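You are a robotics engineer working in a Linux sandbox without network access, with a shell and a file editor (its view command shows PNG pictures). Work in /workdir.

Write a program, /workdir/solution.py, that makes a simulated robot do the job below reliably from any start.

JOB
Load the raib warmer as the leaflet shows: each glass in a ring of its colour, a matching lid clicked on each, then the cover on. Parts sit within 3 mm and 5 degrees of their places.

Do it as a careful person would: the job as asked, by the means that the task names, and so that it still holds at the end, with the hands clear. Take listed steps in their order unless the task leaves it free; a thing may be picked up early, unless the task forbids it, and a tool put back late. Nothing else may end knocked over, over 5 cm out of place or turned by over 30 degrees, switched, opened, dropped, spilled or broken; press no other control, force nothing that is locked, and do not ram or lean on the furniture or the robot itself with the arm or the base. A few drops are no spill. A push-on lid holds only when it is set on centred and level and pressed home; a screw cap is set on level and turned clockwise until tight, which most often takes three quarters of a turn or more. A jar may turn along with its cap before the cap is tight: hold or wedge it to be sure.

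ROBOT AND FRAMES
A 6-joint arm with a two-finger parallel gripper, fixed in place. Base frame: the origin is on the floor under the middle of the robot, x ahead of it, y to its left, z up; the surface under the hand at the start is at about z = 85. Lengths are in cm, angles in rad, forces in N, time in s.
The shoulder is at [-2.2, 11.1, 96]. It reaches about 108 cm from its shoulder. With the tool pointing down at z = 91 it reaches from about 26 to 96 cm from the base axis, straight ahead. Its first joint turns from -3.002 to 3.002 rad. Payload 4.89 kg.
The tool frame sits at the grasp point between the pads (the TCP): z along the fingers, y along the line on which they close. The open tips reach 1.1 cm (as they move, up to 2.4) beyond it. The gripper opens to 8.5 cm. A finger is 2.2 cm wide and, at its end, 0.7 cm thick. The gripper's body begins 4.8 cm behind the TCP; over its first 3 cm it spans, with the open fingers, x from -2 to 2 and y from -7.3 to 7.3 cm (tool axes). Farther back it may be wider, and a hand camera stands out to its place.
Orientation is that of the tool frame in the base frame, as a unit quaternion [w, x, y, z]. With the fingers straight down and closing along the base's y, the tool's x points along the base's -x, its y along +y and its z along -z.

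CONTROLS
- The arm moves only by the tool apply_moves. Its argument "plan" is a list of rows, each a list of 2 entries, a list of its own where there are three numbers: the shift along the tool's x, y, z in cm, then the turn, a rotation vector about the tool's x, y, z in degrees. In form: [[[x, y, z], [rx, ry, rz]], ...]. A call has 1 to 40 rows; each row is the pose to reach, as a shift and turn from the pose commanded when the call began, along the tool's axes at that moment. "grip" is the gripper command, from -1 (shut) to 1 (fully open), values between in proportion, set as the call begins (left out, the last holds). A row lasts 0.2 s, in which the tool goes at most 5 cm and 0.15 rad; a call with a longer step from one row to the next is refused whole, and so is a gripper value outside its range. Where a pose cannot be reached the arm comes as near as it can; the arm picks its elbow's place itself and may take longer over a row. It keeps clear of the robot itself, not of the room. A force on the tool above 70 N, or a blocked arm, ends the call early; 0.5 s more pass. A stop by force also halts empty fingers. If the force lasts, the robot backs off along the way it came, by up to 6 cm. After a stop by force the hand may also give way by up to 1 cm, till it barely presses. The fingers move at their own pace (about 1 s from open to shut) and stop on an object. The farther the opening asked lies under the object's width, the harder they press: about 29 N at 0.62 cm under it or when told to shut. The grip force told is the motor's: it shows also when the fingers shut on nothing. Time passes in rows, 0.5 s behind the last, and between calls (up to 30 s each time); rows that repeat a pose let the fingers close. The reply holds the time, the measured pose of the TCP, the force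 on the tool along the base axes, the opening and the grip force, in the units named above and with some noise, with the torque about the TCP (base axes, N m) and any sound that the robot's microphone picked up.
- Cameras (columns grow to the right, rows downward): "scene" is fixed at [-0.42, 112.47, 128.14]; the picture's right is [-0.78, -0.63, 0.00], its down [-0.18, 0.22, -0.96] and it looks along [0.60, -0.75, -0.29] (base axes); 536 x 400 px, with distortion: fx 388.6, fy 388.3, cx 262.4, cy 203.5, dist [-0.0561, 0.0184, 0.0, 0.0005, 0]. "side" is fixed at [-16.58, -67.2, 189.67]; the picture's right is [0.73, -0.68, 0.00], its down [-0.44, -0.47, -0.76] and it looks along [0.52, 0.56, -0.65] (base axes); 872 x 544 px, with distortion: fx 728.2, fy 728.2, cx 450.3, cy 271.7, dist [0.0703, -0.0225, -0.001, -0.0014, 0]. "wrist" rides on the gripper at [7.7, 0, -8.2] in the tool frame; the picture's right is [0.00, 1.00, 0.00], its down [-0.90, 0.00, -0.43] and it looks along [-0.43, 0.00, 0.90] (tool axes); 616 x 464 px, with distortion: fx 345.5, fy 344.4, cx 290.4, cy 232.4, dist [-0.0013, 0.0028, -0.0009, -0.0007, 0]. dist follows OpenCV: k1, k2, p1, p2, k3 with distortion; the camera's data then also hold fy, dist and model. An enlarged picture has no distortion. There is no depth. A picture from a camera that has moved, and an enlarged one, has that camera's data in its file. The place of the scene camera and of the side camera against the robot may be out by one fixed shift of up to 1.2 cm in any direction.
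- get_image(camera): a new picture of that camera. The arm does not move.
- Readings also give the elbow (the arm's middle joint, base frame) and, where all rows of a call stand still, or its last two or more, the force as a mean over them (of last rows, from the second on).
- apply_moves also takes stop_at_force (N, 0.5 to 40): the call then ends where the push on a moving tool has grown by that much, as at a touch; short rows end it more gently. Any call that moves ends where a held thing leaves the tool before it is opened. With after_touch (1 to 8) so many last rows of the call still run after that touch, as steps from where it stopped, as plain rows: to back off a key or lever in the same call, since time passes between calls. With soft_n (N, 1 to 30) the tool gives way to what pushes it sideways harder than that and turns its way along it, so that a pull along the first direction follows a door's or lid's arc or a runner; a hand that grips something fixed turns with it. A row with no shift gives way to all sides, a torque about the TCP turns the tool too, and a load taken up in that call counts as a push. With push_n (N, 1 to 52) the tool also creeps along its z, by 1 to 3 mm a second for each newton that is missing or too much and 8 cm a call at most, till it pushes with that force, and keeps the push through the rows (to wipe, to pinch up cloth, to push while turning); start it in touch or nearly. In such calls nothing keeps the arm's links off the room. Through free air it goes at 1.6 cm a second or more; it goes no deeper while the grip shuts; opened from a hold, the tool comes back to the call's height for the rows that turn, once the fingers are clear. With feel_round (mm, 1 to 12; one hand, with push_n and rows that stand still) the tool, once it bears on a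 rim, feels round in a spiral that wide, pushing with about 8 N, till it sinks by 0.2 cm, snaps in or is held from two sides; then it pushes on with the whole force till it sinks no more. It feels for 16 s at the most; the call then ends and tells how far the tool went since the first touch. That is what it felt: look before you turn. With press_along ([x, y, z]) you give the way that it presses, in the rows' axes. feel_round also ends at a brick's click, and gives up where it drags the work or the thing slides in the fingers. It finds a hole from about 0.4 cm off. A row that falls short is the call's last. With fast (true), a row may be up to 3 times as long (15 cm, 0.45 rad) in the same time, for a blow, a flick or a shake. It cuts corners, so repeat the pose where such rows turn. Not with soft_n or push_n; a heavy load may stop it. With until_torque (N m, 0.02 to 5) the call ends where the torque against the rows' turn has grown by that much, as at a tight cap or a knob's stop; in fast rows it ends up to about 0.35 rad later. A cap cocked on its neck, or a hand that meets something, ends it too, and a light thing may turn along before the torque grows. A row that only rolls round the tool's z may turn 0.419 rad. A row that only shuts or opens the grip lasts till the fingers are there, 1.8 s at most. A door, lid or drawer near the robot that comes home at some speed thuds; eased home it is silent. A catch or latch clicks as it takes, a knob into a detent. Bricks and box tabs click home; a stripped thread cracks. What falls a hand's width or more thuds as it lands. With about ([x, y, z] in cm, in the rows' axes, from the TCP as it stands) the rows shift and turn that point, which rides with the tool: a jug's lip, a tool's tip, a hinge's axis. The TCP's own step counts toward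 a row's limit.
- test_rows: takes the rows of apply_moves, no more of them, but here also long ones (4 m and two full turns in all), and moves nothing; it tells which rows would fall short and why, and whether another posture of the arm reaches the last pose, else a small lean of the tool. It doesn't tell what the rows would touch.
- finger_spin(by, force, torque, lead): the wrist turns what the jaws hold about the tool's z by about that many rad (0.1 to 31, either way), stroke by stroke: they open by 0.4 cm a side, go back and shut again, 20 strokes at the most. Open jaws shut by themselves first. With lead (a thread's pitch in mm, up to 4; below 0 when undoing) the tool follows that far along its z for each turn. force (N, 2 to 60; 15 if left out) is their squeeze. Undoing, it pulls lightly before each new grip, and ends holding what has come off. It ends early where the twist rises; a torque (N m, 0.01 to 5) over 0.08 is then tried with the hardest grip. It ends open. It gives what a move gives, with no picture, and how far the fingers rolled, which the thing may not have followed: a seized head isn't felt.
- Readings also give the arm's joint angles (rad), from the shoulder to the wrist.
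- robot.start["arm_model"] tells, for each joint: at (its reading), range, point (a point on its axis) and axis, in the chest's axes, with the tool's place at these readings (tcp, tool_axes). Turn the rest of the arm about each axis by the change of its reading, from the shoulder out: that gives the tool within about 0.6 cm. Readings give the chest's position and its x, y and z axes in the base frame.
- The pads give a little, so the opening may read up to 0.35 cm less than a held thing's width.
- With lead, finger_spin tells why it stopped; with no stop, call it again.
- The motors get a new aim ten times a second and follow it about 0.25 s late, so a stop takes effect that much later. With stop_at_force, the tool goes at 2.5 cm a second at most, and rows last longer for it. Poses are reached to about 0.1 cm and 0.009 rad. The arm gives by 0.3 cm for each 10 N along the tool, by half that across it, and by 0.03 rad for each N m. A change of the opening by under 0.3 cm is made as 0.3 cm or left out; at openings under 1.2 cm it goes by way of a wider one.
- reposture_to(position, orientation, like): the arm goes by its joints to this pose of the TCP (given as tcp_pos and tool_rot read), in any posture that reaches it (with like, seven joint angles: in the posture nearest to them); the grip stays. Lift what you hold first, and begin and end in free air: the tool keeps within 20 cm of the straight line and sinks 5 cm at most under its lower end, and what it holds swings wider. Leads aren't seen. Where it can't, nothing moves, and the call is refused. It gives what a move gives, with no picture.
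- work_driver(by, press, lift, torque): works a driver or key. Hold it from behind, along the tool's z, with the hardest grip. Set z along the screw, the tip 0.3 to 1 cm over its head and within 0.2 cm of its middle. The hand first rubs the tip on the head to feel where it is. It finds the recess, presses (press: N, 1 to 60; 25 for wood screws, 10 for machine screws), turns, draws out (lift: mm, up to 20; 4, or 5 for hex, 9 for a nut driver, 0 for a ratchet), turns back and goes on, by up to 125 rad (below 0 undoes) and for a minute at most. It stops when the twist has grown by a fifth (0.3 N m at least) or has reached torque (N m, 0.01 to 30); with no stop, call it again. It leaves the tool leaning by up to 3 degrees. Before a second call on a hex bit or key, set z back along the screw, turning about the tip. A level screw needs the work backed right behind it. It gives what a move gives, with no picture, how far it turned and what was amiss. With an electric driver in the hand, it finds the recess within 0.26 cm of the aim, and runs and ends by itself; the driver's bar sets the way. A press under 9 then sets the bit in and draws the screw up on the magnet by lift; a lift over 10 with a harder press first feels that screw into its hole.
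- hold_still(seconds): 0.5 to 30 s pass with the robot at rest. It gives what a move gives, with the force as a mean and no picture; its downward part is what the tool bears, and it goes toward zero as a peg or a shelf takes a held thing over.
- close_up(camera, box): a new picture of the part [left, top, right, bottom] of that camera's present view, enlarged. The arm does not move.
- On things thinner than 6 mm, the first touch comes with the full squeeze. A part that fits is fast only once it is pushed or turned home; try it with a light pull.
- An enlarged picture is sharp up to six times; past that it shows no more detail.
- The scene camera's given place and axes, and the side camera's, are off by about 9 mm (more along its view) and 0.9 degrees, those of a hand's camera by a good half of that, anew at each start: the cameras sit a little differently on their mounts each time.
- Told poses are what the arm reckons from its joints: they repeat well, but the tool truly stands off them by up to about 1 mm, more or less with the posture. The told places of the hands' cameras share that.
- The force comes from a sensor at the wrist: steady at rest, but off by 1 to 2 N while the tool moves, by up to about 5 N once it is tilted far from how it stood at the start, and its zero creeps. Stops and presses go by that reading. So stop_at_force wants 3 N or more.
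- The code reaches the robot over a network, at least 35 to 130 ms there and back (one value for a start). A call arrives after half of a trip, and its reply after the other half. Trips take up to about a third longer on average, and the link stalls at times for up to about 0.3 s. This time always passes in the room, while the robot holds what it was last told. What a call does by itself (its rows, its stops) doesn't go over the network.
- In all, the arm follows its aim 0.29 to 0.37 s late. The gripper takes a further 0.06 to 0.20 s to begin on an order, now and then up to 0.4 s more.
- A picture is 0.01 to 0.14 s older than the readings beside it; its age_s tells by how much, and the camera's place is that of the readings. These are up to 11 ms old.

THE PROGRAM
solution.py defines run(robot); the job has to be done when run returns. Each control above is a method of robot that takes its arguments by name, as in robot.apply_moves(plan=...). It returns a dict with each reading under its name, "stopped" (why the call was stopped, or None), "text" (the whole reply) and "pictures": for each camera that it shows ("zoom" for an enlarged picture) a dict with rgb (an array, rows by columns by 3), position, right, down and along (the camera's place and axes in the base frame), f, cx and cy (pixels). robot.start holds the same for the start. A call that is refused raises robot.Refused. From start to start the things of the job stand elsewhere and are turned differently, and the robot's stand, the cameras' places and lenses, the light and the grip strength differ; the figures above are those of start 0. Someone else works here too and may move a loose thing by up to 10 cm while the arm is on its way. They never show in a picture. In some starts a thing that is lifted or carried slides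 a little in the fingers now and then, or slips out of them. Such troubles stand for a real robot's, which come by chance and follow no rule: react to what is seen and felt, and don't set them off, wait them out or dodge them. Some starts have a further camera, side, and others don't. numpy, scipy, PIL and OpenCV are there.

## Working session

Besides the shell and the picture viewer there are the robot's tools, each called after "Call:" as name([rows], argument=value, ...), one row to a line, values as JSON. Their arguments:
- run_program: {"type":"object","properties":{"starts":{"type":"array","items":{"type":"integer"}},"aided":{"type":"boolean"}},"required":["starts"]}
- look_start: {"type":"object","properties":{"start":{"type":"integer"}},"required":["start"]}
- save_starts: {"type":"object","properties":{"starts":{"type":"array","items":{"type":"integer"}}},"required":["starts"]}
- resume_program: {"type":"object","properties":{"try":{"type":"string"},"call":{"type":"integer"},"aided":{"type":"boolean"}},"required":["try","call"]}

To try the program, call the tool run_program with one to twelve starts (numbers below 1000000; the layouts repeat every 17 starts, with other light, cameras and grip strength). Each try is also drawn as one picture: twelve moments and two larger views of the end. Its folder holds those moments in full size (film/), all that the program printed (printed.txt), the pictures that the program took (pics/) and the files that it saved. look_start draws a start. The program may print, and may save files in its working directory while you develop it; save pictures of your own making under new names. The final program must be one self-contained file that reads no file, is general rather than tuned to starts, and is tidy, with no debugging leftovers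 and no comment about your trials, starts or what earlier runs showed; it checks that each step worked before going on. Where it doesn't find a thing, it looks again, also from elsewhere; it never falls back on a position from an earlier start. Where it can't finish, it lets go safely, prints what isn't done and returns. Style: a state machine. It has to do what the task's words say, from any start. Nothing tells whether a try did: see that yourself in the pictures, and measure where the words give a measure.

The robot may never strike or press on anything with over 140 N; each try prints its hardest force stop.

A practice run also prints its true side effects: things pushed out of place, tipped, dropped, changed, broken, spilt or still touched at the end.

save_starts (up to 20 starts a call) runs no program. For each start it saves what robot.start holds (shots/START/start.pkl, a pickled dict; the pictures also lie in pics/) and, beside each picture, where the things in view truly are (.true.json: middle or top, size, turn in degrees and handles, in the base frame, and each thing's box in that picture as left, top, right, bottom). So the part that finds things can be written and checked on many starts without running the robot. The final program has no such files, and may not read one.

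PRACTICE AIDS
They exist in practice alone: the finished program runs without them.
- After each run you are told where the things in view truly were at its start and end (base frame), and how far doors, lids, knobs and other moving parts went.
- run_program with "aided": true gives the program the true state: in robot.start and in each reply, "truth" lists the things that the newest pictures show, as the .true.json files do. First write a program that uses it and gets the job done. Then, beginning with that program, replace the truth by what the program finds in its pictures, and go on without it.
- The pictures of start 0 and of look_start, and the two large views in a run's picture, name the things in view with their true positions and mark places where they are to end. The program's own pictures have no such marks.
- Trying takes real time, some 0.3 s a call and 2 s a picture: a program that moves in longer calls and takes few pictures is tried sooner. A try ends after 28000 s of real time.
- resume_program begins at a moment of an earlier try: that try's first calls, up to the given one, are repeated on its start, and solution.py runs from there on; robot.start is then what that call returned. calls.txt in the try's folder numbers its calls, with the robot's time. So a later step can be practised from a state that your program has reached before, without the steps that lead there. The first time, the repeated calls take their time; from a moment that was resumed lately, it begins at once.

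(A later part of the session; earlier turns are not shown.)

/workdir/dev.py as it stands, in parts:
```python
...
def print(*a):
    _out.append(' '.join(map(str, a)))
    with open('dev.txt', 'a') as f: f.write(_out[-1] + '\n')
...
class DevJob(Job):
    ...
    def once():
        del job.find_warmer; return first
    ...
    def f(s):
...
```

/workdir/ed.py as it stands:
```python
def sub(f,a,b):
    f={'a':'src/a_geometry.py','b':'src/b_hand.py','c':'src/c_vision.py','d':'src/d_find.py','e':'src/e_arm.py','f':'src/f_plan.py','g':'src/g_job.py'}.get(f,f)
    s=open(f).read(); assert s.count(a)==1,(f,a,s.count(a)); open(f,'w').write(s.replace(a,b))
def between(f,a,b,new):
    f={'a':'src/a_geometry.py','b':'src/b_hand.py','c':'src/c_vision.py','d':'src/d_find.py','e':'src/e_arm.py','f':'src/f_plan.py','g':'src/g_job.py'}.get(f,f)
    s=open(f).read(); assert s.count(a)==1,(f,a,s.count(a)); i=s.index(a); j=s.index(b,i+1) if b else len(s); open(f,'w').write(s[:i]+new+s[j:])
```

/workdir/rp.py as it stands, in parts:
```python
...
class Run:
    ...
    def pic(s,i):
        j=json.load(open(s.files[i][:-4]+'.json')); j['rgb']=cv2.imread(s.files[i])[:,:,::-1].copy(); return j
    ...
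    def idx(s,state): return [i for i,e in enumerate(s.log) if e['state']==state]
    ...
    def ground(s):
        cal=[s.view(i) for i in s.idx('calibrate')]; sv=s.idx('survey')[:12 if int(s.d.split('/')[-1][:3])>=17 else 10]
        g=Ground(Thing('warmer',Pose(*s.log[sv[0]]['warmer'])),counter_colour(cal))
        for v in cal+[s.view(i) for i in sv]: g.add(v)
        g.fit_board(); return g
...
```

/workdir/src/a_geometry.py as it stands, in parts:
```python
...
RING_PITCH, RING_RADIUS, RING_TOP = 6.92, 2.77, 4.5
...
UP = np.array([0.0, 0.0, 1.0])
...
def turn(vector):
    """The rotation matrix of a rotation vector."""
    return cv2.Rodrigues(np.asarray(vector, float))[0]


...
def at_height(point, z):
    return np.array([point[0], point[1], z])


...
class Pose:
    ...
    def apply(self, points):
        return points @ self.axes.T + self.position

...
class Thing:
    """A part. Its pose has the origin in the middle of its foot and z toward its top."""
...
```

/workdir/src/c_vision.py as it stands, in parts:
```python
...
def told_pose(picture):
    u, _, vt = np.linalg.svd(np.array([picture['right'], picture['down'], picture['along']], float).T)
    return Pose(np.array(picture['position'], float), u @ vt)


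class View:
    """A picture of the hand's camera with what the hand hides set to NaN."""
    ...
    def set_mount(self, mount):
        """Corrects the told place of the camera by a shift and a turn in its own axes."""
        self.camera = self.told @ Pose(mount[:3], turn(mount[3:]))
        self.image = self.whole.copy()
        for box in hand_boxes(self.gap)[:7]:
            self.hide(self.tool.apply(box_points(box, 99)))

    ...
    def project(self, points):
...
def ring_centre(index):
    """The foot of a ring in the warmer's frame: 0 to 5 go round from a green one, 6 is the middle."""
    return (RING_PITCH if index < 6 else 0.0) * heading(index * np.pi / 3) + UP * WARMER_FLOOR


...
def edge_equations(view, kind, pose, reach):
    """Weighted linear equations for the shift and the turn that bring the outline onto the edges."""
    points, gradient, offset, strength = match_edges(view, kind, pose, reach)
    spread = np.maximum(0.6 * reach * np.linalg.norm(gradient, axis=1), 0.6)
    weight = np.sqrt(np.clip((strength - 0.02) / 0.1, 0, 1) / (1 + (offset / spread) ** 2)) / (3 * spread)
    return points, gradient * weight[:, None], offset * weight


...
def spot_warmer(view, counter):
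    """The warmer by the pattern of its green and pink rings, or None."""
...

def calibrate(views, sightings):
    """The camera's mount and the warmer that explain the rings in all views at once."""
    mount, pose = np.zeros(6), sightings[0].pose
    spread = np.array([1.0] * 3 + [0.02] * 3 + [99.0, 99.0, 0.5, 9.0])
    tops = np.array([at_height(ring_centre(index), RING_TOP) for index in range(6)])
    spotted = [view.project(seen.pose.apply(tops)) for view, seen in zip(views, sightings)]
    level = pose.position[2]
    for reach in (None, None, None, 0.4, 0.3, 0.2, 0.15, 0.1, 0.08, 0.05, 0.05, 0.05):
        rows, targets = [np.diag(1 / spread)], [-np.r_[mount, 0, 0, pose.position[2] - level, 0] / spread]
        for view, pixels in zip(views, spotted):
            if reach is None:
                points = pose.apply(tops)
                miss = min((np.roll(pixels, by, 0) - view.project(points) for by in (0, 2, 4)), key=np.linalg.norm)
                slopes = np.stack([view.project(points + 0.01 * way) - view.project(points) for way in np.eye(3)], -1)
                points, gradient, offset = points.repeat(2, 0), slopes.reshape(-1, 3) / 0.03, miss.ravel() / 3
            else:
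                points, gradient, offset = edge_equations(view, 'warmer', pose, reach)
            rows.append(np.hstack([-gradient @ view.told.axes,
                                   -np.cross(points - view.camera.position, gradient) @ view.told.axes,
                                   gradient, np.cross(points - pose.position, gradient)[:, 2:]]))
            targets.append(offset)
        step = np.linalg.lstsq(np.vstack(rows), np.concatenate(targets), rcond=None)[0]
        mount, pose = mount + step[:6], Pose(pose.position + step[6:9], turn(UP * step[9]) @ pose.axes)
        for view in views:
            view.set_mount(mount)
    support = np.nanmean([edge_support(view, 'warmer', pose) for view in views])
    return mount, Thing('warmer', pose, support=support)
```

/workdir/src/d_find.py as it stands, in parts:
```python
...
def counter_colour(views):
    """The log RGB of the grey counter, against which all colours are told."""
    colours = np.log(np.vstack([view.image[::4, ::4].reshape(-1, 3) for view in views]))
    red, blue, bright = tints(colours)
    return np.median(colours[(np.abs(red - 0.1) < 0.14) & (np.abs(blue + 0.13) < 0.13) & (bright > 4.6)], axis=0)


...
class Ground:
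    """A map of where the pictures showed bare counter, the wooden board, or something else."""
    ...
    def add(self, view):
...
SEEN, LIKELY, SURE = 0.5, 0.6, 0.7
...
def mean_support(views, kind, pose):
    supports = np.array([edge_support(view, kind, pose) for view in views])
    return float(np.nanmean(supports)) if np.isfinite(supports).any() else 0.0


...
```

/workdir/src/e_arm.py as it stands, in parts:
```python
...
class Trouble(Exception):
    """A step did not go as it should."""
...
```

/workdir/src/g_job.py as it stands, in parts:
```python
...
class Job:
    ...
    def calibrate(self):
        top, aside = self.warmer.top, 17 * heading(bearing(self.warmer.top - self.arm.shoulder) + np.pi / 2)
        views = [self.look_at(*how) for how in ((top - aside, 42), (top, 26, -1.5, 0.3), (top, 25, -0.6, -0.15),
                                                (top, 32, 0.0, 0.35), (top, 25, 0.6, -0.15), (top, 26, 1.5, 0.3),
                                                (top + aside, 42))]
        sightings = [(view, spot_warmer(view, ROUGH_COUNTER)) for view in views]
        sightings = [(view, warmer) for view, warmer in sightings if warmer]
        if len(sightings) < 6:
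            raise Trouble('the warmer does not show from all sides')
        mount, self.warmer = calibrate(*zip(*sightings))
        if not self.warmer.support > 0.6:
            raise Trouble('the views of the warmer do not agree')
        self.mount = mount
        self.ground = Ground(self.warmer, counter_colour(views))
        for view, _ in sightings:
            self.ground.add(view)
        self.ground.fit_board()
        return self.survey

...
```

```bash
cd /workdir && cat dev.py build.sh show.sh ed.py rp.py oj.py sv.py; cat t47.py t48.py t49.py; ls runs | tail -40
```

```text
# ======== development wrapper
import pickle, time, traceback
np.set_printoptions(precision=2, suppress=True, linewidth=200)
STOP_AFTER = None
import builtins
_out = []
def print(*a):
    _out.append(' '.join(map(str, a)))
    with open('dev.txt', 'a') as f: f.write(_out[-1] + '\n')
class Proxy:
    def __init__(s, robot):
        s.r = robot; s.start = robot.start; s.Refused = robot.Refused; s.truth = []; s.log = []; s.n = 0; s.state = ''; s.job = None
    def __getattr__(s, name):
        f = getattr(s.r, name)
        def call(**kw):
            o = f(**kw); s.n += 1
            if name in ('get_image', 'close_up'):
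                s.truth = o.get('truth', []); j = s.job
                s.log.append(dict(state=s.state, n=s.n, kind=name, tool=(j.arm.pose.position, j.arm.pose.axes), gap=j.arm.gap, truth=s.truth, step=j.step, done=len(j.done),
                                  hold=None if j.hold is None else (j.hold.position, j.hold.axes), mount=j.mount,
                                  thing=None if j.thing is None else (j.thing.kind, j.thing.colour, j.thing.pose.position, j.thing.pose.axes),
                                  warmer=None if j.warmer is None else (j.warmer.pose.position, j.warmer.pose.axes)))
            elif name == 'apply_moves':
                ex = [l[:70] for l in o['text'].split('\n') if not l.startswith(('clock','tcp_pos','tool_rot','force','ft_t','finger_gap','gripper_f','joint','elbow','chest','mean force','stops so far'))]
                if ex or 'stop_at_force' in kw or 'push_n' in kw: print('   ~', s.n, np.array(o['tcp_pos']), 'F', o['force'], 'gap', o['finger_gap'], [e.replace('the force on the tool changed by as much as was asked; the commanded','force')[:60] if 'force on the tool changed' not in e else e[:18] for e in ex])
            return o
        return call
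def tname(t): return t['name'].replace('raib ', '').replace('warmer cover', 'cover')
def err(px, thing):
    c = [t for t in px.truth if tname(t) == thing.name]
    if not c: return 'no truth'
    t = min(c, key=lambda t: np.linalg.norm(thing.middle - t['centre']))
    return 'err %s tilt %.0f/%s' % (thing.middle - t['centre'], np.degrees(thing.tilt), t['tilt'])
class DevJob(Job):
    def track_warmer(s, views):
        p = s.warmer.pose.position; ok = Job.track_warmer(s, views)
        print('   warmer', ok, 's%.2f' % s.warmer.support, 'moved', s.warmer.pose.position - p, err(s.robot, s.warmer)); return ok
    def measure_hold(s, view):
        h = s.held(); Job.measure_hold(s, view); k = s.held()
        print('   hold s%.2f' % edge_support(View(*s._last), k.kind, k.pose), 'change', s.arm.pose.axes.T @ (k.middle - h.middle), '%.1f' % np.degrees(angle_between(h.pose.axis, k.pose.axis)), err(s.robot, k))
    def look(s):
        picture = s.arm.picture(); s.robot.log[-1]['tool'] = (s.arm.pose.position, s.arm.pose.axes); s._last = (picture, s.mount, s.arm.pose, s.arm.gap)
        return View(*s._last)
    def still_there(s, v):
        p = s.thing.middle; ok = Job.still_there(s, v)
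        print('   there', ok, 's%.2f' % edge_support(View(*s._last), s.thing.kind, s.thing.pose), 'moved', s.thing.middle - p, err(s.robot, s.thing)); return ok
    def inspect(s):
        t = Job.inspect(s); print('   inspect s%.2f' % t.support, 'off', t.top - s.seated(s.step).top, err(s.robot, t)); return t
RESUME = None
_snaps = []
def pk(t): return t and (t.kind, t.pose.position, t.pose.axes, t.colour, t.support)
def unpk(a): return a and Thing(a[0], Pose(a[1], a[2]), a[3], [], a[4])
def snap(s, name):
    _snaps.append(dict(n=s.robot.n, state=name, done=list(s.done), loose=[pk(t) for t in s.loose], thing=pk(s.thing), ti=s.loose.index(s.thing) if s.thing in s.loose else None,
        hold=s.hold and (s.hold.position, s.hold.axes), taken=s.taken_at and (s.taken_at.position, s.taken_at.axes), goal=s.goal, warmer=pk(s.warmer), mount=s.mount, surveys=s.surveys))
def restore(px, where, n, state=None):
    S = pickle.load(open('/workdir/runs/%s/snaps.pkl' % where, 'rb')); px.start = S['start']; job = DevJob(px); px.job = job
    d = [d for d in S['snaps'] if d['n'] == n and state in (None, d['state'])][-1]; px.n = n
    job.done, job.goal, job.mount, job.surveys, job.warmer = d['done'], d['goal'], d['mount'], d['surveys'], unpk(d['warmer'])
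    job.loose = [unpk(t) for t in d['loose']]; job.thing = unpk(d['thing']) if d['ti'] is None else job.loose[d['ti']]; job.hold = d['hold'] and Pose(*d['hold']); job.taken_at = d.get('taken') and Pose(*d['taken'])
    job.ground = Ground(job.warmer, None); job.ground.__dict__.update(S['ground']); job.ground.board = Pose(*job.ground.board)
    job.arm.take(px.hold_still(seconds=0.5)); first = getattr(job, d['state'])
    def once():
        del job.find_warmer; return first
    job.find_warmer = once
    return job
def wrap(name):
    def f(s):
        s.robot.state = name; t0 = time.process_time(); n0 = s.robot.n
        snap(s, name)
        if STOP_AFTER and STOP_AFTER(s, name): return None
        try: nxt = getattr(Job, name)(s)
        except Trouble as e:
            print('TROUBLE in', name, 'call', s.robot.n, e); raise
        info = ''
        if name == 'calibrate': info = '%s %s s%.2f %s' % (s.mount[:3], np.degrees(s.mount[3:]), s.warmer.support, err(s.robot, s.warmer))
        if name in ('survey', 'relocate'): info = ''.join('\n      %s s%.2f %s tilt %.0f' % (t.name, t.support, t.middle, np.degrees(t.tilt)) for t in s.loose)
        if name in ('approach', 'study'): info = '%s %s %s' % (s.thing.name, s.thing.middle, err(s.robot, s.thing))
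        if name == 'park': info = 'tilt %.0f lean %.0f' % (np.degrees(s.thing.tilt), np.degrees(angle_between(s.arm.pose.axis, -UP)))
        if name == 'grip' and s.hold: info = 'gap %s lean %.0f pitch %.0f roll %.0f' % (s.arm.gap, np.degrees(angle_between(s.arm.pose.axis, -UP)), np.degrees(angle_between(s.hold.axis, -UP)), np.degrees(s.arm.posture(s.arm.pose)[5]))
        if name == 'aim' and nxt == s.set_in:
            info = 'goal %s' % s.goal
            if s.step[0] == 'lid': info += ' glass ' + err(s.robot, replace(s.seated(('glass', s.step[1])), pose=Pose(s.goal - UP * LID_SEAT, np.eye(3))))
        if name == 'choose': info = s.thing.name
        if name != 'choose' or s.thing.name != step_name(s.step): print('%s [%d] %.1fs %s' % (name, n0, time.process_time() - t0, info))
        return nxt
    return f
for _n in [n for n in ('find_warmer calibrate survey choose approach grip aim set_in press_held press_top check park recover give_up withdraw follow_warmer review relocate study pull_test').split() if hasattr(Job, n)]: setattr(DevJob, _n, wrap(_n))
def run(robot):
    px = Proxy(robot); job = restore(px, *RESUME) if RESUME else DevJob(px); px.job = job
    try: job.run()
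    except Exception: traceback.print_exc(); print(traceback.format_exc())
    print('END done', len(job.done), 'calls', px.n, 'clock', job.arm.reply.get('clock'))
    builtins.print(_out[-1], 'troubles', sum(l.startswith('TROUBLE') for l in _out))
    pickle.dump(px.log, open('log.pkl', 'wb'))
    start = {k: v for k, v in px.start.items() if k not in ('pictures', 'truth')}; start['pictures'] = {'wrist': {k: v for k, v in px.start['pictures']['wrist'].items() if k != 'rgb'}}
    g = job.ground and dict(job.ground.__dict__, board=(job.ground.board.position, job.ground.board.axes))
    pickle.dump(dict(start=start, snaps=_snaps, ground=g), open('snaps.pkl', 'wb'))
#!/bin/bash
# build.sh final | dev ['extra python']
cat src/[a-g]_*.py > solution.py
if [ "$1" != final ]; then cat dev.py >> solution.py; echo "$2" >> solution.py; fi
python3 -c "import ast;ast.parse(open('solution.py').read())" && wc -l solution.py
#!/bin/bash
# show.sh RUN [all] : the noteworthy lines of a run's dev log
for d in runs/$1*; do echo "== $d"
if [ "$2" = all ]; then grep -v '^      ' $d/dev.txt | cut -c1-175; else
grep -v '^      ' $d/dev.txt | grep -E "^(TROUBLE|END|Not|Trace|relocate|study|park|survey|press_top|calibrate|find_w|review|Could|[A-Za-z]*Error)|False|went since|left the|lean [1-9][0-9]|limit" | cut -c1-150; fi; done
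def sub(f,a,b):
    f={'a':'src/a_geometry.py','b':'src/b_hand.py','c':'src/c_vision.py','d':'src/d_find.py','e':'src/e_arm.py','f':'src/f_plan.py','g':'src/g_job.py'}.get(f,f)
    s=open(f).read(); assert s.count(a)==1,(f,a,s.count(a)); open(f,'w').write(s.replace(a,b))
def between(f,a,b,new):
    f={'a':'src/a_geometry.py','b':'src/b_hand.py','c':'src/c_vision.py','d':'src/d_find.py','e':'src/e_arm.py','f':'src/f_plan.py','g':'src/g_job.py'}.get(f,f)
    s=open(f).read(); assert s.count(a)==1,(f,a,s.count(a)); i=s.index(a); j=s.index(b,i+1) if b else len(s); open(f,'w').write(s[:i]+new+s[j:])
"""offline replay helpers"""
import glob,json,pickle,time,sys,warnings
warnings.simplefilter('ignore')
for f in sorted(glob.glob('/workdir/src/[a-g]_*.py')): exec(compile(open(f).read(),f,'exec'))
np.set_printoptions(precision=2,suppress=True,linewidth=200)
def tname(t): return t['name'].replace('raib ','').replace('warmer cover','cover')
class Run:
    def __init__(s,pat):
        s.d=sorted(glob.glob(f'/workdir/runs/{pat}*'))[0]; s.log=pickle.load(open(s.d+'/log.pkl','rb'))
        s.files=[f for f in sorted(glob.glob(s.d+'/pics/*.png')) if not f.split('/')[-1].startswith('000_')]
        s.files=s.files[len(s.files)-len(s.log):]
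        s.mount=s.log[-1]['mount']
    def pic(s,i):
        j=json.load(open(s.files[i][:-4]+'.json')); j['rgb']=cv2.imread(s.files[i])[:,:,::-1].copy(); return j
    def view(s,i):
        e=s.log[i]; return View(s.pic(i),s.mount,Pose(*e['tool']),e['gap'])
    def idx(s,state): return [i for i,e in enumerate(s.log) if e['state']==state]
    def thing(s,i):
        k,c,p,a=s.log[i]['thing']; return Thing(k,Pose(p,a),c)
    def ground(s):
        cal=[s.view(i) for i in s.idx('calibrate')]; sv=s.idx('survey')[:12 if int(s.d.split('/')[-1][:3])>=17 else 10]
        g=Ground(Thing('warmer',Pose(*s.log[sv[0]]['warmer'])),counter_colour(cal))
        for v in cal+[s.view(i) for i in sv]: g.add(v)
        g.fit_board(); return g
def draw(view,things,S=1,box=None,label=''):
    im=np.uint8(np.clip(view.whole-8,0,255))[:,:,::-1].copy(); im[np.isnan(view.image[...,0])]//=2
    x0,y0=(0,0) if box is None else box[:2]; w,h=(im.shape[1],im.shape[0]) if box is None else box[2:]
    im=cv2.warpAffine(im,np.float32([[S,0,-x0*S],[0,S,-y0*S]]),(int(w*S),int(h*S)),flags=cv2.INTER_CUBIC)
    for t in things:
        pts,g,o,st=match_edges(view,t.kind,t.pose,0.05); tol=np.maximum(1.0,0.07*np.linalg.norm(g,axis=1))
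        for q,ok in zip(view.project(pts),(np.abs(o)<tol)&(st>0.055)):
            cv2.circle(im,tuple(int(v) for v in np.round((q-[x0,y0])*S)),1,(255,0,0) if ok else (0,0,255),-1)
    cv2.putText(im,label,(3,14),0,.45,(0,255,255),1)
    return im
def zoomed(view,thing,size=300,label=''):
    p=view.project(rim_points(thing)); c=(p.min(0)+p.max(0))/2; h=np.ptp(p,axis=0).max()*.62
    im=draw(view,[thing],size/(2*h),[c[0]-h,c[1]-h,2*h,2*h],label+' %.2f'%edge_support(view,thing.kind,thing.pose)); return cv2.resize(im,(size,size))
def sheet(ims,n,name='/workdir/pics/a.png'):
    ims=list(ims)
    while len(ims)%n: ims.append(ims[0]*0)
    cv2.imwrite(name,np.vstack([np.hstack(ims[k:k+n]) for k in range(0,len(ims),n)]))
"""offline job from a snapshot"""
from rp import *
def unpk(a): return a and Thing(a[0], Pose(a[1], a[2]), a[3], [], a[4])
def job_at(where,n,state=None):
    S=pickle.load(open(sorted(glob.glob('/workdir/runs/%s*'%where))[0]+'/snaps.pkl','rb'))
    class R: start=S['start']
    job=Job(R); d=[d for d in S['snaps'] if d['n']==n and state in (None,d['state'])][-1]
    job.done,job.goal,job.mount,job.surveys,job.warmer=d['done'],d['goal'],d['mount'],d['surveys'],unpk(d['warmer'])
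    job.loose=[unpk(t) for t in d['loose']]; job.thing=unpk(d['thing']) if d['ti'] is None else job.loose[d['ti']]; job.hold=d['hold'] and Pose(*d['hold']); job.taken_at=d.get('taken') and Pose(*d['taken'])
    job.ground=Ground(job.warmer,None); job.ground.__dict__.update(S['ground']); job.ground.board=Pose(*job.ground.board)
    return job
def room(pl,tool):
    f,b,l=tool.apply(pl.fingers),tool.apply(pl.body),pl.arm.links(tool)
    return np.array([gap_to(f,pl.cylinders)-.5,pl.over_ground(f)-.2,gap_to(b,pl.cylinders)-1,pl.over_ground(b)-1,gap_to(l,pl.cylinders)-5.5,pl.over_ground(l)-5.5])
"""offline survey check on the 17 layouts (runs 007/008) and on the later runs"""
from rp import *
from ds import load
CAMAX=np.array([[0,1,0],[-0.9026,0,-0.4305],[-0.4305,0,0.9026]]).T
CAL=pickle.load(open('cal2.pkl','rb'))
def mkview(pic,mount,gap=8.5):
    return View(pic,mount,told_pose(pic)@Pose(CAMERA,CAMAX).inverse(),gap)
def evaluate(found,T,off=np.zeros(3),verbose=False):
    used=set(); out=[]
    for t in T:
        if t['name']=='raib warmer': continue
        c=[f for f in found if f.name==tname(t) and np.linalg.norm(f.middle-off-t['centre'])<1.5]
        if not c: out.append('MISS %s %s tilt %s'%(tname(t),t['centre'],t['tilt'])); continue
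        f=c[0]; used.add(id(f)); e=f.middle-off-t['centre']; dt=np.degrees(f.tilt)-t['tilt']
        if verbose or f.support<0.7 or np.abs(e).max()>0.35 or abs(dt)>5 or t['tilt']>60: out.append('%s s%.2f n%d e%s tilt %.0f/%s dir %.0f'%(f.name,f.support,len(f.views),e,np.degrees(f.tilt),t['tilt'],np.degrees(bearing(f.pose.axis))))
    for f in found:
        if id(f) not in used and f.support>0.5: out.append('FALSE %s s%.2f n%d %s tilt %.0f'%(f.name,f.support,len(f.views),f.middle.round(1),np.degrees(f.tilt)))
    return out
def case(s):
    if isinstance(s,int):
        p,T=load(s); m,wp,wa=CAL[s]; W=Thing('warmer',Pose(wp,wa))
        V=[mkview(x,m) for x in p]; g=Ground(W,counter_colour(V[-3:]))
        for v in V: g.add(v)
        g.fit_board(); return V[:-3],g,W,T
    r=Run(s); I=r.idx('survey')[:12 if int(r.d.split('/')[-1][:3])>=17 else 10]; T={}
    for i in I:
        for t in r.log[i]['truth']: T[t['name'],tuple(t['centre'])]=t
    return [r.view(i) for i in I],r.ground(),Thing('warmer',Pose(*r.log[I[0]]['warmer'])),list(T.values())
class J(Job):
    def __init__(s,g,W): s.ground,s.warmer,s.loose,s.done,s.thing,s.doubted,s.mishaps=g,W,[],[],None,[],[]
if __name__=='__main__':
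  for s in sys.argv[1:]:
    s=int(s) if s.isdigit() else s
    V,g,W,T=case(s); t1=time.time(); j=J(g,W)
    j.take_stock(V,lambda p:g.off_board(p)<28)
    print(s,'t',round(time.time()-t1,1))
    w=[t for t in T if t['name']=='raib warmer']
    off=W.pose.position-np.r_[w[0]['centre'][:2],86.2]
    for l in evaluate(j.loose,T,off): print('    ',l)
from oj import *
def desc(job,tool): 
    q=job.arm.posture(tool); return 'pos %s axis %s x %s lean %.0f dist %.0f'%(tool.position,tool.axis,tool.axes[:,0],np.degrees(angle_between(tool.axis,-UP)),q[1])
job=job_at('024_start166',146,'approach'); job.arm.gap=8.5
print(job.thing.pose.axis,job.ground.board.position,job.ground.board.axes[:,0],job.ground.board_half,job.arm.shoulder)
pl=job.planner()
rows=[]
for tool in grasps(job.thing):
    pitch=np.degrees(angle_between(tool.axis,-job.thing.pose.axis))
    if pitch<60: print('pitch %.0f'%pitch,desc(job,tool),job.arm.reaches(tool),room(pl,tool),'oh %.1f'%pl.overhang(tool))
from rp import *
import inspect
r=Run('024_start159'); I=r.idx('calibrate')[:7]
src=open('src/c_vision.py').read(); src=src[src.index('def calibrate('):]
src=src.replace("            view.set_mount(mount)\n","            view.set_mount(mount)\n        print(reach,mount[:3],np.degrees(mount[3:]),pose.position,'%.2f'%np.degrees(bearing(pose.axes[:,0])),'%.2f'%np.nanmean([edge_support(view, 'warmer', pose) for view in views]))\n")
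for reaches in ("(None, None, None, 0.4, 0.3, 0.2, 0.15, 0.1, 0.08, 0.05, 0.05, 0.05)","(None,None,None,.4,.4,.4,.4,.3,.3,.3,.2,.2,.15,.1,.05,.05)"):
    exec(src.replace("(None, None, None, 0.4, 0.3, 0.2, 0.15, 0.1, 0.08, 0.05, 0.05, 0.05)",reaches))
    V=[r.view(i) for i in I]
    S=[(v,spot_warmer(v,85.)) for v in V]
    m,w=calibrate(*zip(*S)); print()
print({k:v for k,v in r.pic(I[0]).items() if k!='rgb'})
sheet([zoomed(v,w,700) for v in (V[2],V[3])],2)
from rp import *
r=Run('024_start161'); ims=[]
for i,e in enumerate(r.log):
    if e['state']=='aim' and 215<e['n']<240:
        v=r.view(i); t=replace(r.thing(i),pose=Pose(*e['tool'])@Pose(*e['hold']))
        ims.append(draw(v,[],1.3,[90,150,420,314]))
        T={tname(x):x for x in e['truth'] if 'white' in x['name']}
        print(T)
        g=Thing('glass',Pose(np.array(T['white glass']['centre'])+[-0.04,0.16,0.01]-UP*3.1,np.eye(3)))
        l=Thing('lid',Pose(np.array(T['white lid']['centre'])+[-0.04,0.16,0.01]-UP*.65,np.eye(3)))
        ims.append(draw(v,[g,l],1.3,[90,150,420,314]))
for i,e in enumerate(r.log):
    if e['state']=='study' and 269<e['n']<277: ims.append(cv2.resize(draw(r.view(i),[r.thing(i)]),(546,408)))
sheet(ims[:6],2)
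017_start122
017_start123
017_start124
017_start125
017_start126
017_start127
017_start129
017_start130
017_start131
017_start132
017_start133
018_start138
018_start139
018_start140
018_start141
018_start142
018_start143
018_start145
018_start146
018_start147
018_start149
018_start150
018_start151
019_start129
020_start129
021_start129
022_start129
023_start129
024_start155
024_start156
024_start157
024_start158
024_start159
024_start160
024_start161
024_start162
024_start163
024_start164
024_start166
024_start167
```

```bash
cd /workdir && grep -h "^calibrate" runs/01[0-8]*/dev.txt runs/024*/dev.txt | cut -c1-130 | tail -70; grep -h -B1 -A3 "TROUBLE" runs/024_start159/dev.txt | head -30 | cut -c1-150
```

```text
calibrate [2] 0.8s [-0.32 -0.52 -0.13] [-0.35 -0.06  0.05] s0.81 no truth
calibrate [2] 0.7s [-0.33 -0.52 -0.13] [-0.34 -0.02  0.02] s0.81 no truth
calibrate [2] 0.7s [-0.32 -0.52 -0.13] [-0.34 -0.04 -0.03] s0.81 no truth
calibrate [2] 0.8s [-0.33 -0.52 -0.14] [-0.35 -0.01 -0.08] s0.81 err [0.07 0.09 0.08] tilt 0/0
calibrate [2] 1.2s [-0.06 -0.11  0.69] [-0.34 -0.3   0.34] s0.85 err [0.05 0.07 0.05] tilt 0/0
calibrate [2] 1.1s [-0.17  0.11  0.61] [-0.26  0.06 -0.01] s0.81 err [0.1  0.1  0.14] tilt 0/0
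calibrate [2] 1.1s [-0.33 -0.8  -0.47] [-0.17 -0.3   0.45] s0.77 err [-0.04  0.05  0.07] tilt 0/0
calibrate [2] 1.2s [ 0.39  0.01 -0.62] [-0.   -0.16 -0.08] s0.83 err [-0.06  0.03  0.02] tilt 0/0
calibrate [2] 1.1s [0.05 0.07 0.23] [-0.38  0.15  0.07] s0.82 err [-0.11  0.01  0.08] tilt 0/0
calibrate [2] 0.8s [ 0.65  0.06 -0.34] [ 0.12  0.24 -0.12] s0.83 err [-0.06  0.16  0.07] tilt 0/0
calibrate [2] 1.1s [-0.47  0.32  0.44] [-0.17  0.38 -0.34] s0.82 err [0.04 0.13 0.04] tilt 0/0
calibrate [2] 1.0s [-0.03  0.22  0.49] [-0.26  0.54  0.19] s0.83 err [ 0.02 -0.09  0.06] tilt 0/0
calibrate [2] 0.8s [ 0.54  0.5  -0.67] [ 0.12  0.27 -0.01] s0.79 err [-0.14  0.03  0.05] tilt 0/0
calibrate [2] 1.1s [ 0.07 -0.35  0.77] [ 0.12 -0.26  0.19] s0.81 err [ 0.01 -0.1   0.07] tilt 0/0
calibrate [2] 0.8s [-0.4   0.08  0.17] [0.03 0.2  0.39] s0.74 err [-0.08 -0.04  0.09] tilt 0/0
calibrate [2] 1.2s [ 0.04 -0.02  1.09] [-0.6   0.07 -0.5 ] s0.84 err [-0.01  0.13  0.01] tilt 0/0
calibrate [2] 1.0s [ 0.43 -1.13 -0.3 ] [-0.32  0.34 -0.29] s0.83 err [-0.03 -0.11  0.04] tilt 0/0
calibrate [2] 1.1s [-0.03 -0.32 -0.9 ] [-0.04  0.2  -0.27] s0.80 err [ 0.03 -0.06 -0.04] tilt 0/0
calibrate [2] 1.1s [-0.25 -0.12 -0.08] [-0.26  0.15 -0.27] s0.79 err [-0.    0.08  0.  ] tilt 0/0
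calibrate [2] 0.8s [0.34 0.14 0.92] [-0.46  0.01 -0.47] s0.76 err [ 0.13 -0.03  0.03] tilt 0/0
calibrate [2] 0.9s [-0.22 -0.34  0.36] [-0.88 -0.37  0.17] s0.79 err [-0.08  0.06  0.07] tilt 0/0
calibrate [2] 1.3s [-0.17 -0.39  0.3 ] [-0.02  0.32  0.28] s0.83 err [-0.06  0.08 -0.  ] tilt 0/0
calibrate [2] 1.4s [-0.08 -0.07  0.91] [-0.   -0.36  0.38] s0.77 err [0.   0.11 0.05] tilt 0/0
calibrate [2] 1.4s [ 0.46  0.22 -0.29] [-0.51 -0.04  0.04] s0.84 err [-0.11  0.25 -0.02] tilt 0/0
calibrate [2] 1.4s [ 0.35 -0.27  0.33] [-0.36  0.42 -0.51] s0.79 err [0.04 0.06 0.05] tilt 0/0
calibrate [2] 1.3s [-0.2  -0.48  0.37] [-0.34  0.39 -0.45] s0.82 err [ 0.11 -0.12  0.06] tilt 0/0
calibrate [2] 1.4s [0.49 0.29 0.19] [-0.23 -0.66 -0.2 ] s0.82 err [ 0.01  0.1  -0.01] tilt 0/0
calibrate [2] 1.5s [-0.23 -0.04 -0.25] [ 0.47  0.07 -0.53] s0.81 err [ 0.05 -0.    0.07] tilt 0/0
calibrate [2] 1.5s [-0.15 -0.21  0.73] [0.14 0.12 0.06] s0.77 err [-0.04 -0.07  0.14] tilt 0/0
calibrate [2] 1.5s [-0.24  0.15  0.02] [0.36 0.04 0.13] s0.81 err [0.05 0.01 0.05] tilt 0/0
calibrate [2] 1.7s [-0.23  0.5  -0.95] [-0.2  -0.47  0.14] s0.82 err [-0.1  -0.03  0.02] tilt 0/0
calibrate [2] 1.6s [0.42 0.4  1.29] [ 0.07 -0.09 -0.84] s0.78 err [-0.06  0.05  0.14] tilt 0/0
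calibrate [2] 1.4s [-0.41 -0.44  0.63] [-0.32  0.01 -0.32] s0.82 err [-0.14 -0.04  0.09] tilt 0/0
calibrate [2] 0.9s [ 0.44 -0.39  0.59] [-0.51  0.22  0.33] s0.82 err [-0.1   0.08  0.05] tilt 0/0
calibrate [2] 0.9s [-0.35  0.13  0.27] [-0.47  0.01  0.46] s0.73 err [0.05 0.13 0.08] tilt 0/0
calibrate [2] 0.9s [-0.32  0.22  0.64] [ 0.31 -0.07 -0.34] s0.82 err [0.08 0.13 0.12] tilt 0/0
calibrate [2] 1.0s [-0.17 -0.09 -1.23] [-0.14  0.46  0.05] s0.84 err [ 0.12 -0.09  0.12] tilt 0/0
calibrate [2] 0.9s [ 0.52 -0.14  0.25] [-0.08  0.06  0.25] s0.86 err [-0.07 -0.02  0.03] tilt 0/0
calibrate [2] 0.9s [-0.03 -0.39 -0.21] [ 0.22 -0.45 -0.17] s0.84 err [-0.02  0.18  0.01] tilt 0/0
calibrate [2] 1.0s [ 0.    0.08 -0.22] [ 0.13 -0.18  0.51] s0.81 err [-0.    0.05 -0.02] tilt 0/0
calibrate [2] 0.9s [ 0.71 -0.03 -0.34] [-0.23 -0.06 -0.18] s0.78 err [-0.16  0.08  0.01] tilt 0/0
calibrate [2] 1.0s [ 0.03 -0.39 -0.6 ] [ 0.19 -0.27 -0.22] s0.85 err [0.04 0.01 0.07] tilt 0/0
calibrate [2] 1.0s [-0.02 -0.02 -0.22] [-0.37 -0.19  0.  ] s0.75 err [ 0.06 -0.11  0.03] tilt 0/0
calibrate [2] 1.0s [0.24 0.19 0.58] [-0.1   0.15 -0.33] s0.77 err [-0.13  0.04  0.04] tilt 0/0
find_warmer [0] 0.1s 
TROUBLE in calibrate call 16 the views of the warmer do not agree
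white glass: the views of the warmer do not agree
recover [16] 0.0s 
find_warmer [18] 0.1s 
TROUBLE in calibrate call 34 the views of the warmer do not agree
white glass: the views of the warmer do not agree
recover [34] 0.0s 
find_warmer [36] 0.0s 
TROUBLE in calibrate call 52 the views of the warmer do not agree
white glass: the views of the warmer do not agree
recover [52] 0.0s 
find_warmer [54] 0.1s 
TROUBLE in calibrate call 70 the views of the warmer do not agree
white glass: the views of the warmer do not agree
recover [70] 0.0s 
find_warmer [72] 0.0s 
TROUBLE in calibrate call 88 the views of the warmer do not agree
white glass: the views of the warmer do not agree
recover [88] 0.0s 
find_warmer [90] 0.1s 
TROUBLE in calibrate call 106 the views of the warmer do not agree
white glass: the views of the warmer do not agree
recover [106] 0.0s 
find_warmer [108] 0.1s 
TROUBLE in calibrate call 124 the views of the warmer do not agree
white glass: the views of the warmer do not agree
recover [124] 0.0s 
find_warmer [126] 0.1s 
TROUBLE in calibrate call 142 the views of the warmer do not agree
```

```bash
cd /workdir && python3 t48.py 2>&1 | cut -c1-140 | head -34
```

```text
None [ 0.91 -0.6   0.59] [-0.68  0.33  0.1 ] [69.25 26.65 85.74] 90.04 0.21
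None [ 0.91 -0.61  0.56] [-0.72  0.32  0.1 ] [69.26 26.65 85.77] 90.02 0.21
None [ 0.91 -0.61  0.56] [-0.72  0.32  0.1 ] [69.26 26.65 85.77] 90.02 0.21
0.4 [ 0.91 -0.59  0.46] [-0.79  0.33  0.12] [69.24 26.67 86.06] 89.98 0.26
0.3 [ 0.95 -0.57  0.48] [-0.71  0.3   0.04] [69.22 26.68 86.25] 90.01 0.26
0.2 [ 0.96 -0.58  0.5 ] [-0.71  0.28  0.03] [69.22 26.69 86.3 ] 89.98 0.25
0.15 [ 0.96 -0.6   0.54] [-0.74  0.27  0.03] [69.23 26.69 86.31] 89.95 0.25
0.1 [ 0.95 -0.63  0.6 ] [-0.75  0.29  0.06] [69.24 26.7  86.28] 89.91 0.26
0.08 [ 0.93 -0.65  0.67] [-0.75  0.31  0.1 ] [69.26 26.7  86.24] 89.87 0.29
0.05 [ 0.91 -0.67  0.74] [-0.73  0.33  0.14] [69.27 26.7  86.2 ] 89.82 0.31
0.05 [ 0.9  -0.68  0.8 ] [-0.71  0.35  0.17] [69.28 26.7  86.16] 89.79 0.32
0.05 [ 0.9  -0.68  0.85] [-0.67  0.35  0.18] [69.29 26.7  86.14] 89.78 0.32

None [ 0.91 -0.6   0.59] [-0.68  0.33  0.1 ] [69.25 26.65 85.74] 90.04 0.21
None [ 0.91 -0.61  0.56] [-0.72  0.32  0.1 ] [69.26 26.65 85.77] 90.02 0.21
None [ 0.91 -0.61  0.56] [-0.72  0.32  0.1 ] [69.26 26.65 85.77] 90.02 0.21
0.4 [ 0.91 -0.59  0.46] [-0.79  0.33  0.12] [69.24 26.67 86.06] 89.98 0.26
0.4 [ 0.92 -0.55  0.46] [-0.7   0.33  0.05] [69.22 26.67 86.33] 89.99 0.26
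0.4 [ 0.92 -0.56  0.62] [-0.63  0.33  0.07] [69.23 26.68 86.41] 89.95 0.31
0.4 [ 0.9  -0.55  0.81] [-0.5   0.34  0.16] [69.22 26.67 86.45] 89.86 0.38
0.3 [ 0.9  -0.54  0.97] [-0.38  0.34  0.17] [69.2  26.67 86.45] 89.88 0.38
0.3 [ 0.87 -0.51  1.12] [-0.23  0.39  0.15] [69.17 26.67 86.45] 89.95 0.47
0.3 [ 0.85 -0.5   1.26] [-0.12  0.45  0.15] [69.16 26.67 86.44] 90.00 0.66
0.2 [ 0.82 -0.49  1.45] [0.   0.52 0.16] [69.16 26.66 86.37] 90.05 0.80
0.2 [ 0.8  -0.48  1.53] [0.07 0.55 0.18] [69.16 26.66 86.34] 90.05 0.82
0.15 [ 0.79 -0.47  1.54] [0.1  0.56 0.19] [69.16 26.66 86.33] 90.06 0.82
0.1 [ 0.79 -0.46  1.55] [0.12 0.56 0.19] [69.16 26.66 86.33] 90.06 0.82
0.05 [ 0.79 -0.46  1.55] [0.12 0.57 0.19] [69.16 26.66 86.33] 90.06 0.82
0.05 [ 0.78 -0.45  1.55] [0.13 0.57 0.19] [69.16 26.66 86.33] 90.07 0.82

{'position': [66.28, 8.53, 131.62], 'right': [-0.1396, 0.9902, -0.0011], 'down': [0.895, 0.1266, 0.4277], 'along': [0.4236, 0.0588, -0.9039]
```

```bash
cd /workdir && cat > e1.py <<'EOF'
from ed import *
between('c','def calibrate(views, sightings):',None,'''def calibrate(views, sightings, ahead):
    """The camera's mount and the warmer that explain the rings in all views at once.

    The fit begins on the rings' middles, with the camera held so far ahead of its told place.
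    """
    mount, pose = np.zeros(6), sightings[0].pose
    expected = np.array([0, 0, ahead, 0, 0, 0, 0, 0, pose.position[2], 0])
    tops = np.array([at_height(ring_centre(index), RING_TOP) for index in range(6)])
    spotted = [view.project(seen.pose.apply(tops)) for view, seen in zip(views, sightings)]
    for reach in (None, None, None, 0.4, 0.4, 0.3, 0.3, 0.3, 0.2, 0.2, 0.15, 0.1, 0.08, 0.05, 0.05):
        spread = np.array([1.0, 1.0, 3.0 if reach else 0.01, 0.02, 0.02, 0.02, 99.0, 99.0, 0.5, 9.0])
        rows, targets = [np.diag(1 / spread)], [(expected - np.r_[mount, 0, 0, pose.position[2], 0]) / spread]
        for view, pixels in zip(views, spotted):
            view.set_mount(mount)
            if reach:
                points, gradient, offset = edge_equations(view, 'warmer', pose, reach)
            else:
                points = pose.apply(tops)
                miss = min((np.roll(pixels, by, 0) - view.project(points) for by in (0, 2, 4)), key=np.linalg.norm)
                slopes = np.stack([view.project(points + 0.01 * way) - view.project(points) for way in np.eye(3)], -1)
                points, gradient, offset = points.repeat(2, 0), slopes.reshape(-1, 3) / 0.03, miss.ravel() / 3
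            rows.append(np.hstack([-gradient @ view.told.axes,
                                   -np.cross(points - view.camera.position, gradient) @ view.told.axes,
                                   gradient, np.cross(points - pose.position, gradient)[:, 2:]]))
            targets.append(offset)
        step = np.linalg.lstsq(np.vstack(rows), np.concatenate(targets), rcond=None)[0]
        mount, pose = mount + step[:6], Pose(pose.position + step[6:9], turn(UP * step[9]) @ pose.axes)
    return mount, Thing('warmer', pose, support=mean_support(views, 'warmer', pose))
''')
sub('g','''        mount, self.warmer = calibrate(*zip(*sightings))
        if not self.warmer.support > 0.6:
            raise Trouble('the views of the warmer do not agree')
        self.mount = mount
        self.ground = Ground(self.warmer, counter_colour(views))
        for view, _ in sightings:
            self.ground.add(view)
''','''        fits = [calibrate(*zip(*sightings), ahead) for ahead in (0.0, 1.2, -1.2, 2.4)]
        mount, self.warmer = max(fits, key=lambda pair: pair[1].support)
        if self.warmer.support < LIKELY:
            raise Trouble('the views of the warmer do not agree')
        self.mount = mount
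        self.ground = Ground(self.warmer, counter_colour(views))
        for view in views:
            view.set_mount(mount)
            self.ground.add(view)
''')
EOF
python3 e1.py
cat > t50.py <<'EOF'
from rp import *
import os
rng=np.random.default_rng(int(sys.argv[1]))
for d in sys.argv[2:]:
    r=Run(d); I=r.idx('calibrate')[:7]
    T=[t for i in I for t in r.log[i]['truth'] if t['name']=='raib warmer'][0]
    for trial in range(2):
        e=np.zeros(6) if trial==0 else np.r_[rng.normal(0,[.35,.35,.7]),rng.normal(0,.006,3)]
        V=[]
        for i in I:
            p=r.pic(i); P=told_pose(p)@Pose(e[:3],turn(e[3:]))
            p.update(position=P.position,right=P.axes[:,0],down=P.axes[:,1],along=P.axes[:,2])
            V.append(View(p,np.zeros(6),Pose(*r.log[i]['tool']),8.5))
        S=[(v,spot_warmer(v,85.)) for v in V]; S=[s for s in S if s[1]]
        F=[calibrate(*zip(*S),a) for a in (0,1.2,-1.2,2.4)]
        m,w=max(F,key=lambda p:p[1].support)
        print(d,len(S),'mz %.2f'%m[2],np.array([f[1].support for f in F]),np.array([f[0][2]-m[2] for f in F]),'err',w.pose.position-np.r_[T['centre'][:2],86.2],flush=True)
EOF
(python3 t50.py 1 $(ls runs | grep -E "^(024|018)" | awk 'NR%2') > o1.txt &  python3 t50.py 2 $(ls runs | grep -E "^(024|018)" | awk 'NR%2==0') > o2.txt; wait); cat o1.txt o2.txt
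```

```text
018_start138 7 mz 0.30 [0.83 0.83 0.83 0.83] [-0.  0. -0.  0.] err [-0.06  0.08 -0.  ]
018_start138 7 mz 0.06 [0.83 0.83 0.83 0.83] [0. 0. 0. 0.] err [-0.06  0.08 -0.  ]
018_start140 7 mz -0.30 [0.84 0.84 0.84 0.84] [-0.  0. -0. -0.] err [-0.11  0.25 -0.02]
018_start140 7 mz -0.55 [0.84 0.84 0.84 0.84] [ 0.  0. -0.  0.] err [-0.11  0.25 -0.02]
018_start142 7 mz 0.37 [0.82 0.82 0.82 0.82] [ 0. -0. -0.  0.] err [ 0.11 -0.12  0.06]
018_start142 7 mz 0.71 [0.82 0.82 0.82 0.82] [-0. -0. -0.  0.] err [ 0.11 -0.12  0.06]
018_start145 7 mz -0.26 [0.81 0.81 0.81 0.81] [-0.  0. -0.  0.] err [ 0.05 -0.    0.07]
018_start145 7 mz -0.26 [0.81 0.81 0.81 0.81] [ 0.  0. -0. -0.] err [ 0.05 -0.    0.07]
018_start147 7 mz 0.02 [0.81 0.81 0.81 0.81] [-0. -0. -0.  0.] err [0.05 0.01 0.05]
018_start147 7 mz 0.15 [0.81 0.76 0.48 0.73] [ 0.   -0.04 -0.7  -0.1 ] err [0.05 0.01 0.05]
018_start150 7 mz 1.30 [0.79 0.79 0.51 0.79] [-0.   -0.   -0.16  0.  ] err [-0.06  0.05  0.13]
018_start150 7 mz 1.55 [0.79 0.12 0.08 0.08] [ 0.   -0.23 -0.97  0.84] err [-0.06  0.05  0.13]
024_start155 7 mz 0.59 [0.82 0.82 0.81 0.82] [-0.    0.   -0.01 -0.  ] err [-0.1   0.08  0.04]
024_start155 7 mz 0.47 [0.82 0.18 0.1  0.08] [ 0.    0.07 -0.8   0.49] err [-0.1   0.08  0.04]
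024_start157 7 mz 0.64 [0.82 0.82 0.82 0.82] [ 0.    0.   -0.01  0.  ] err [0.08 0.13 0.12]
024_start157 7 mz 0.71 [0.82 0.82 0.48 0.82] [ 0.   -0.   -0.52 -0.01] err [0.08 0.13 0.12]
024_start159 7 mz 1.52 [0.81 0.49 0.29 0.25] [ 0.   -0.51 -1.35 -0.46] err [-0.04  0.16  0.14]
024_start159 7 mz 1.33 [0.82 0.82 0.48 0.82] [-0.03  0.   -0.59 -0.01] err [-0.04  0.16  0.13]
024_start161 7 mz -0.21 [0.85 0.85 0.85 0.85] [0. 0. 0. 0.] err [-0.02  0.18  0.01]
024_start161 7 mz -0.85 [0.85 0.85 0.85 0.85] [-0. -0. -0.  0.] err [-0.02  0.18  0.01]
024_start163 7 mz -0.34 [0.78 0.78 0.78 0.78] [-0.  0. -0.  0.] err [-0.16  0.08  0.01]
024_start163 7 mz 0.35 [0.78 0.78 0.78 0.78] [ 0.  0. -0.  0.] err [-0.16  0.08  0.01]
024_start166 7 mz -0.22 [0.75 0.75 0.75 0.75] [-0. -0. -0.  0.] err [ 0.06 -0.11  0.03]
024_start166 7 mz 0.93 [0.75 0.75 0.74 0.75] [ 0.    0.   -0.03  0.  ] err [ 0.06 -0.11  0.03]
018_start139 7 mz 0.91 [0.78 0.78 0.78 0.78] [-0.    0.   -0.01  0.  ] err [0.   0.11 0.05]
018_start139 7 mz 1.20 [0.78 0.78 0.72 0.78] [-0.    0.   -0.05  0.  ] err [0.   0.11 0.05]
018_start141 7 mz 0.33 [0.79 0.79 0.79 0.79] [-0. -0. -0.  0.] err [0.04 0.06 0.05]
018_start141 7 mz 0.13 [0.79 0.79 0.79 0.79] [0. 0. 0. 0.] err [0.04 0.06 0.05]
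018_start143 7 mz 0.19 [0.82 0.82 0.82 0.82] [-0. -0. -0.  0.] err [ 0.01  0.1  -0.01]
018_start143 7 mz -0.12 [0.82 0.82 0.78 0.82] [-0.    0.   -0.03 -0.  ] err [ 0.01  0.1  -0.01]
018_start146 7 mz 0.73 [0.77 0.77 0.77 0.77] [0. 0. 0. 0.] err [-0.04 -0.07  0.14]
018_start146 7 mz 0.15 [0.77 0.77 0.77 0.77] [-0.  0.  0.  0.] err [-0.04 -0.07  0.14]
018_start149 7 mz -0.95 [0.82 0.82 0.82 0.82] [ 0.  0. -0.  0.] err [-0.1  -0.03  0.02]
018_start149 4 mz -2.20 [0.82 0.82 0.82 0.82] [-0. -0. -0.  0.] err [-0.04  0.01 -0.2 ]
018_start151 7 mz 0.63 [0.82 0.82 0.82 0.82] [-0. -0. -0.  0.] err [-0.14 -0.04  0.09]
018_start151 7 mz -0.13 [0.82 0.82 0.82 0.82] [0. 0. 0. 0.] err [-0.14 -0.04  0.09]
024_start156 7 mz 0.28 [0.73 0.73 0.73 0.73] [-0.   -0.   -0.01  0.  ] err [0.05 0.13 0.07]
024_start156 7 mz 1.07 [0.73 0.73 0.71 0.73] [-0.   -0.   -0.03  0.  ] err [0.05 0.13 0.07]
024_start158 7 mz -1.24 [0.84 0.84 0.84 0.84] [0. 0. 0. 0.] err [ 0.12 -0.09  0.12]
024_start158 7 mz -0.84 [0.84 0.84 0.84 0.84] [0. 0. 0. 0.] err [ 0.12 -0.09  0.12]
024_start160 7 mz 0.25 [0.85 0.86 0.86 0.86] [0. 0. 0. 0.] err [-0.07 -0.02  0.03]
024_start160 7 mz -0.47 [0.85 0.2  0.1  0.08] [ 0.    0.41 -1.03  0.22] err [-0.07 -0.02  0.03]
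024_start162 7 mz -0.22 [0.81 0.81 0.81 0.81] [ 0.  0. -0.  0.] err [-0.    0.05 -0.02]
024_start162 7 mz -1.88 [0.81 0.81 0.81 0.81] [-0.  0. -0.  0.] err [-0.    0.05 -0.02]
024_start164 7 mz -0.60 [0.85 0.85 0.85 0.85] [-0.  0. -0.  0.] err [0.04 0.01 0.07]
024_start164 7 mz -0.48 [0.85 0.85 0.85 0.85] [-0.  0. -0.  0.] err [0.04 0.01 0.07]
024_start167 7 mz 0.58 [0.77 0.77 0.77 0.77] [0. 0. 0. 0.] err [-0.13  0.05  0.04]
024_start167 7 mz -0.25 [0.77 0.46 0.24 0.21] [ 0.   -0.32 -0.97  0.06] err [-0.13  0.05  0.04]
```

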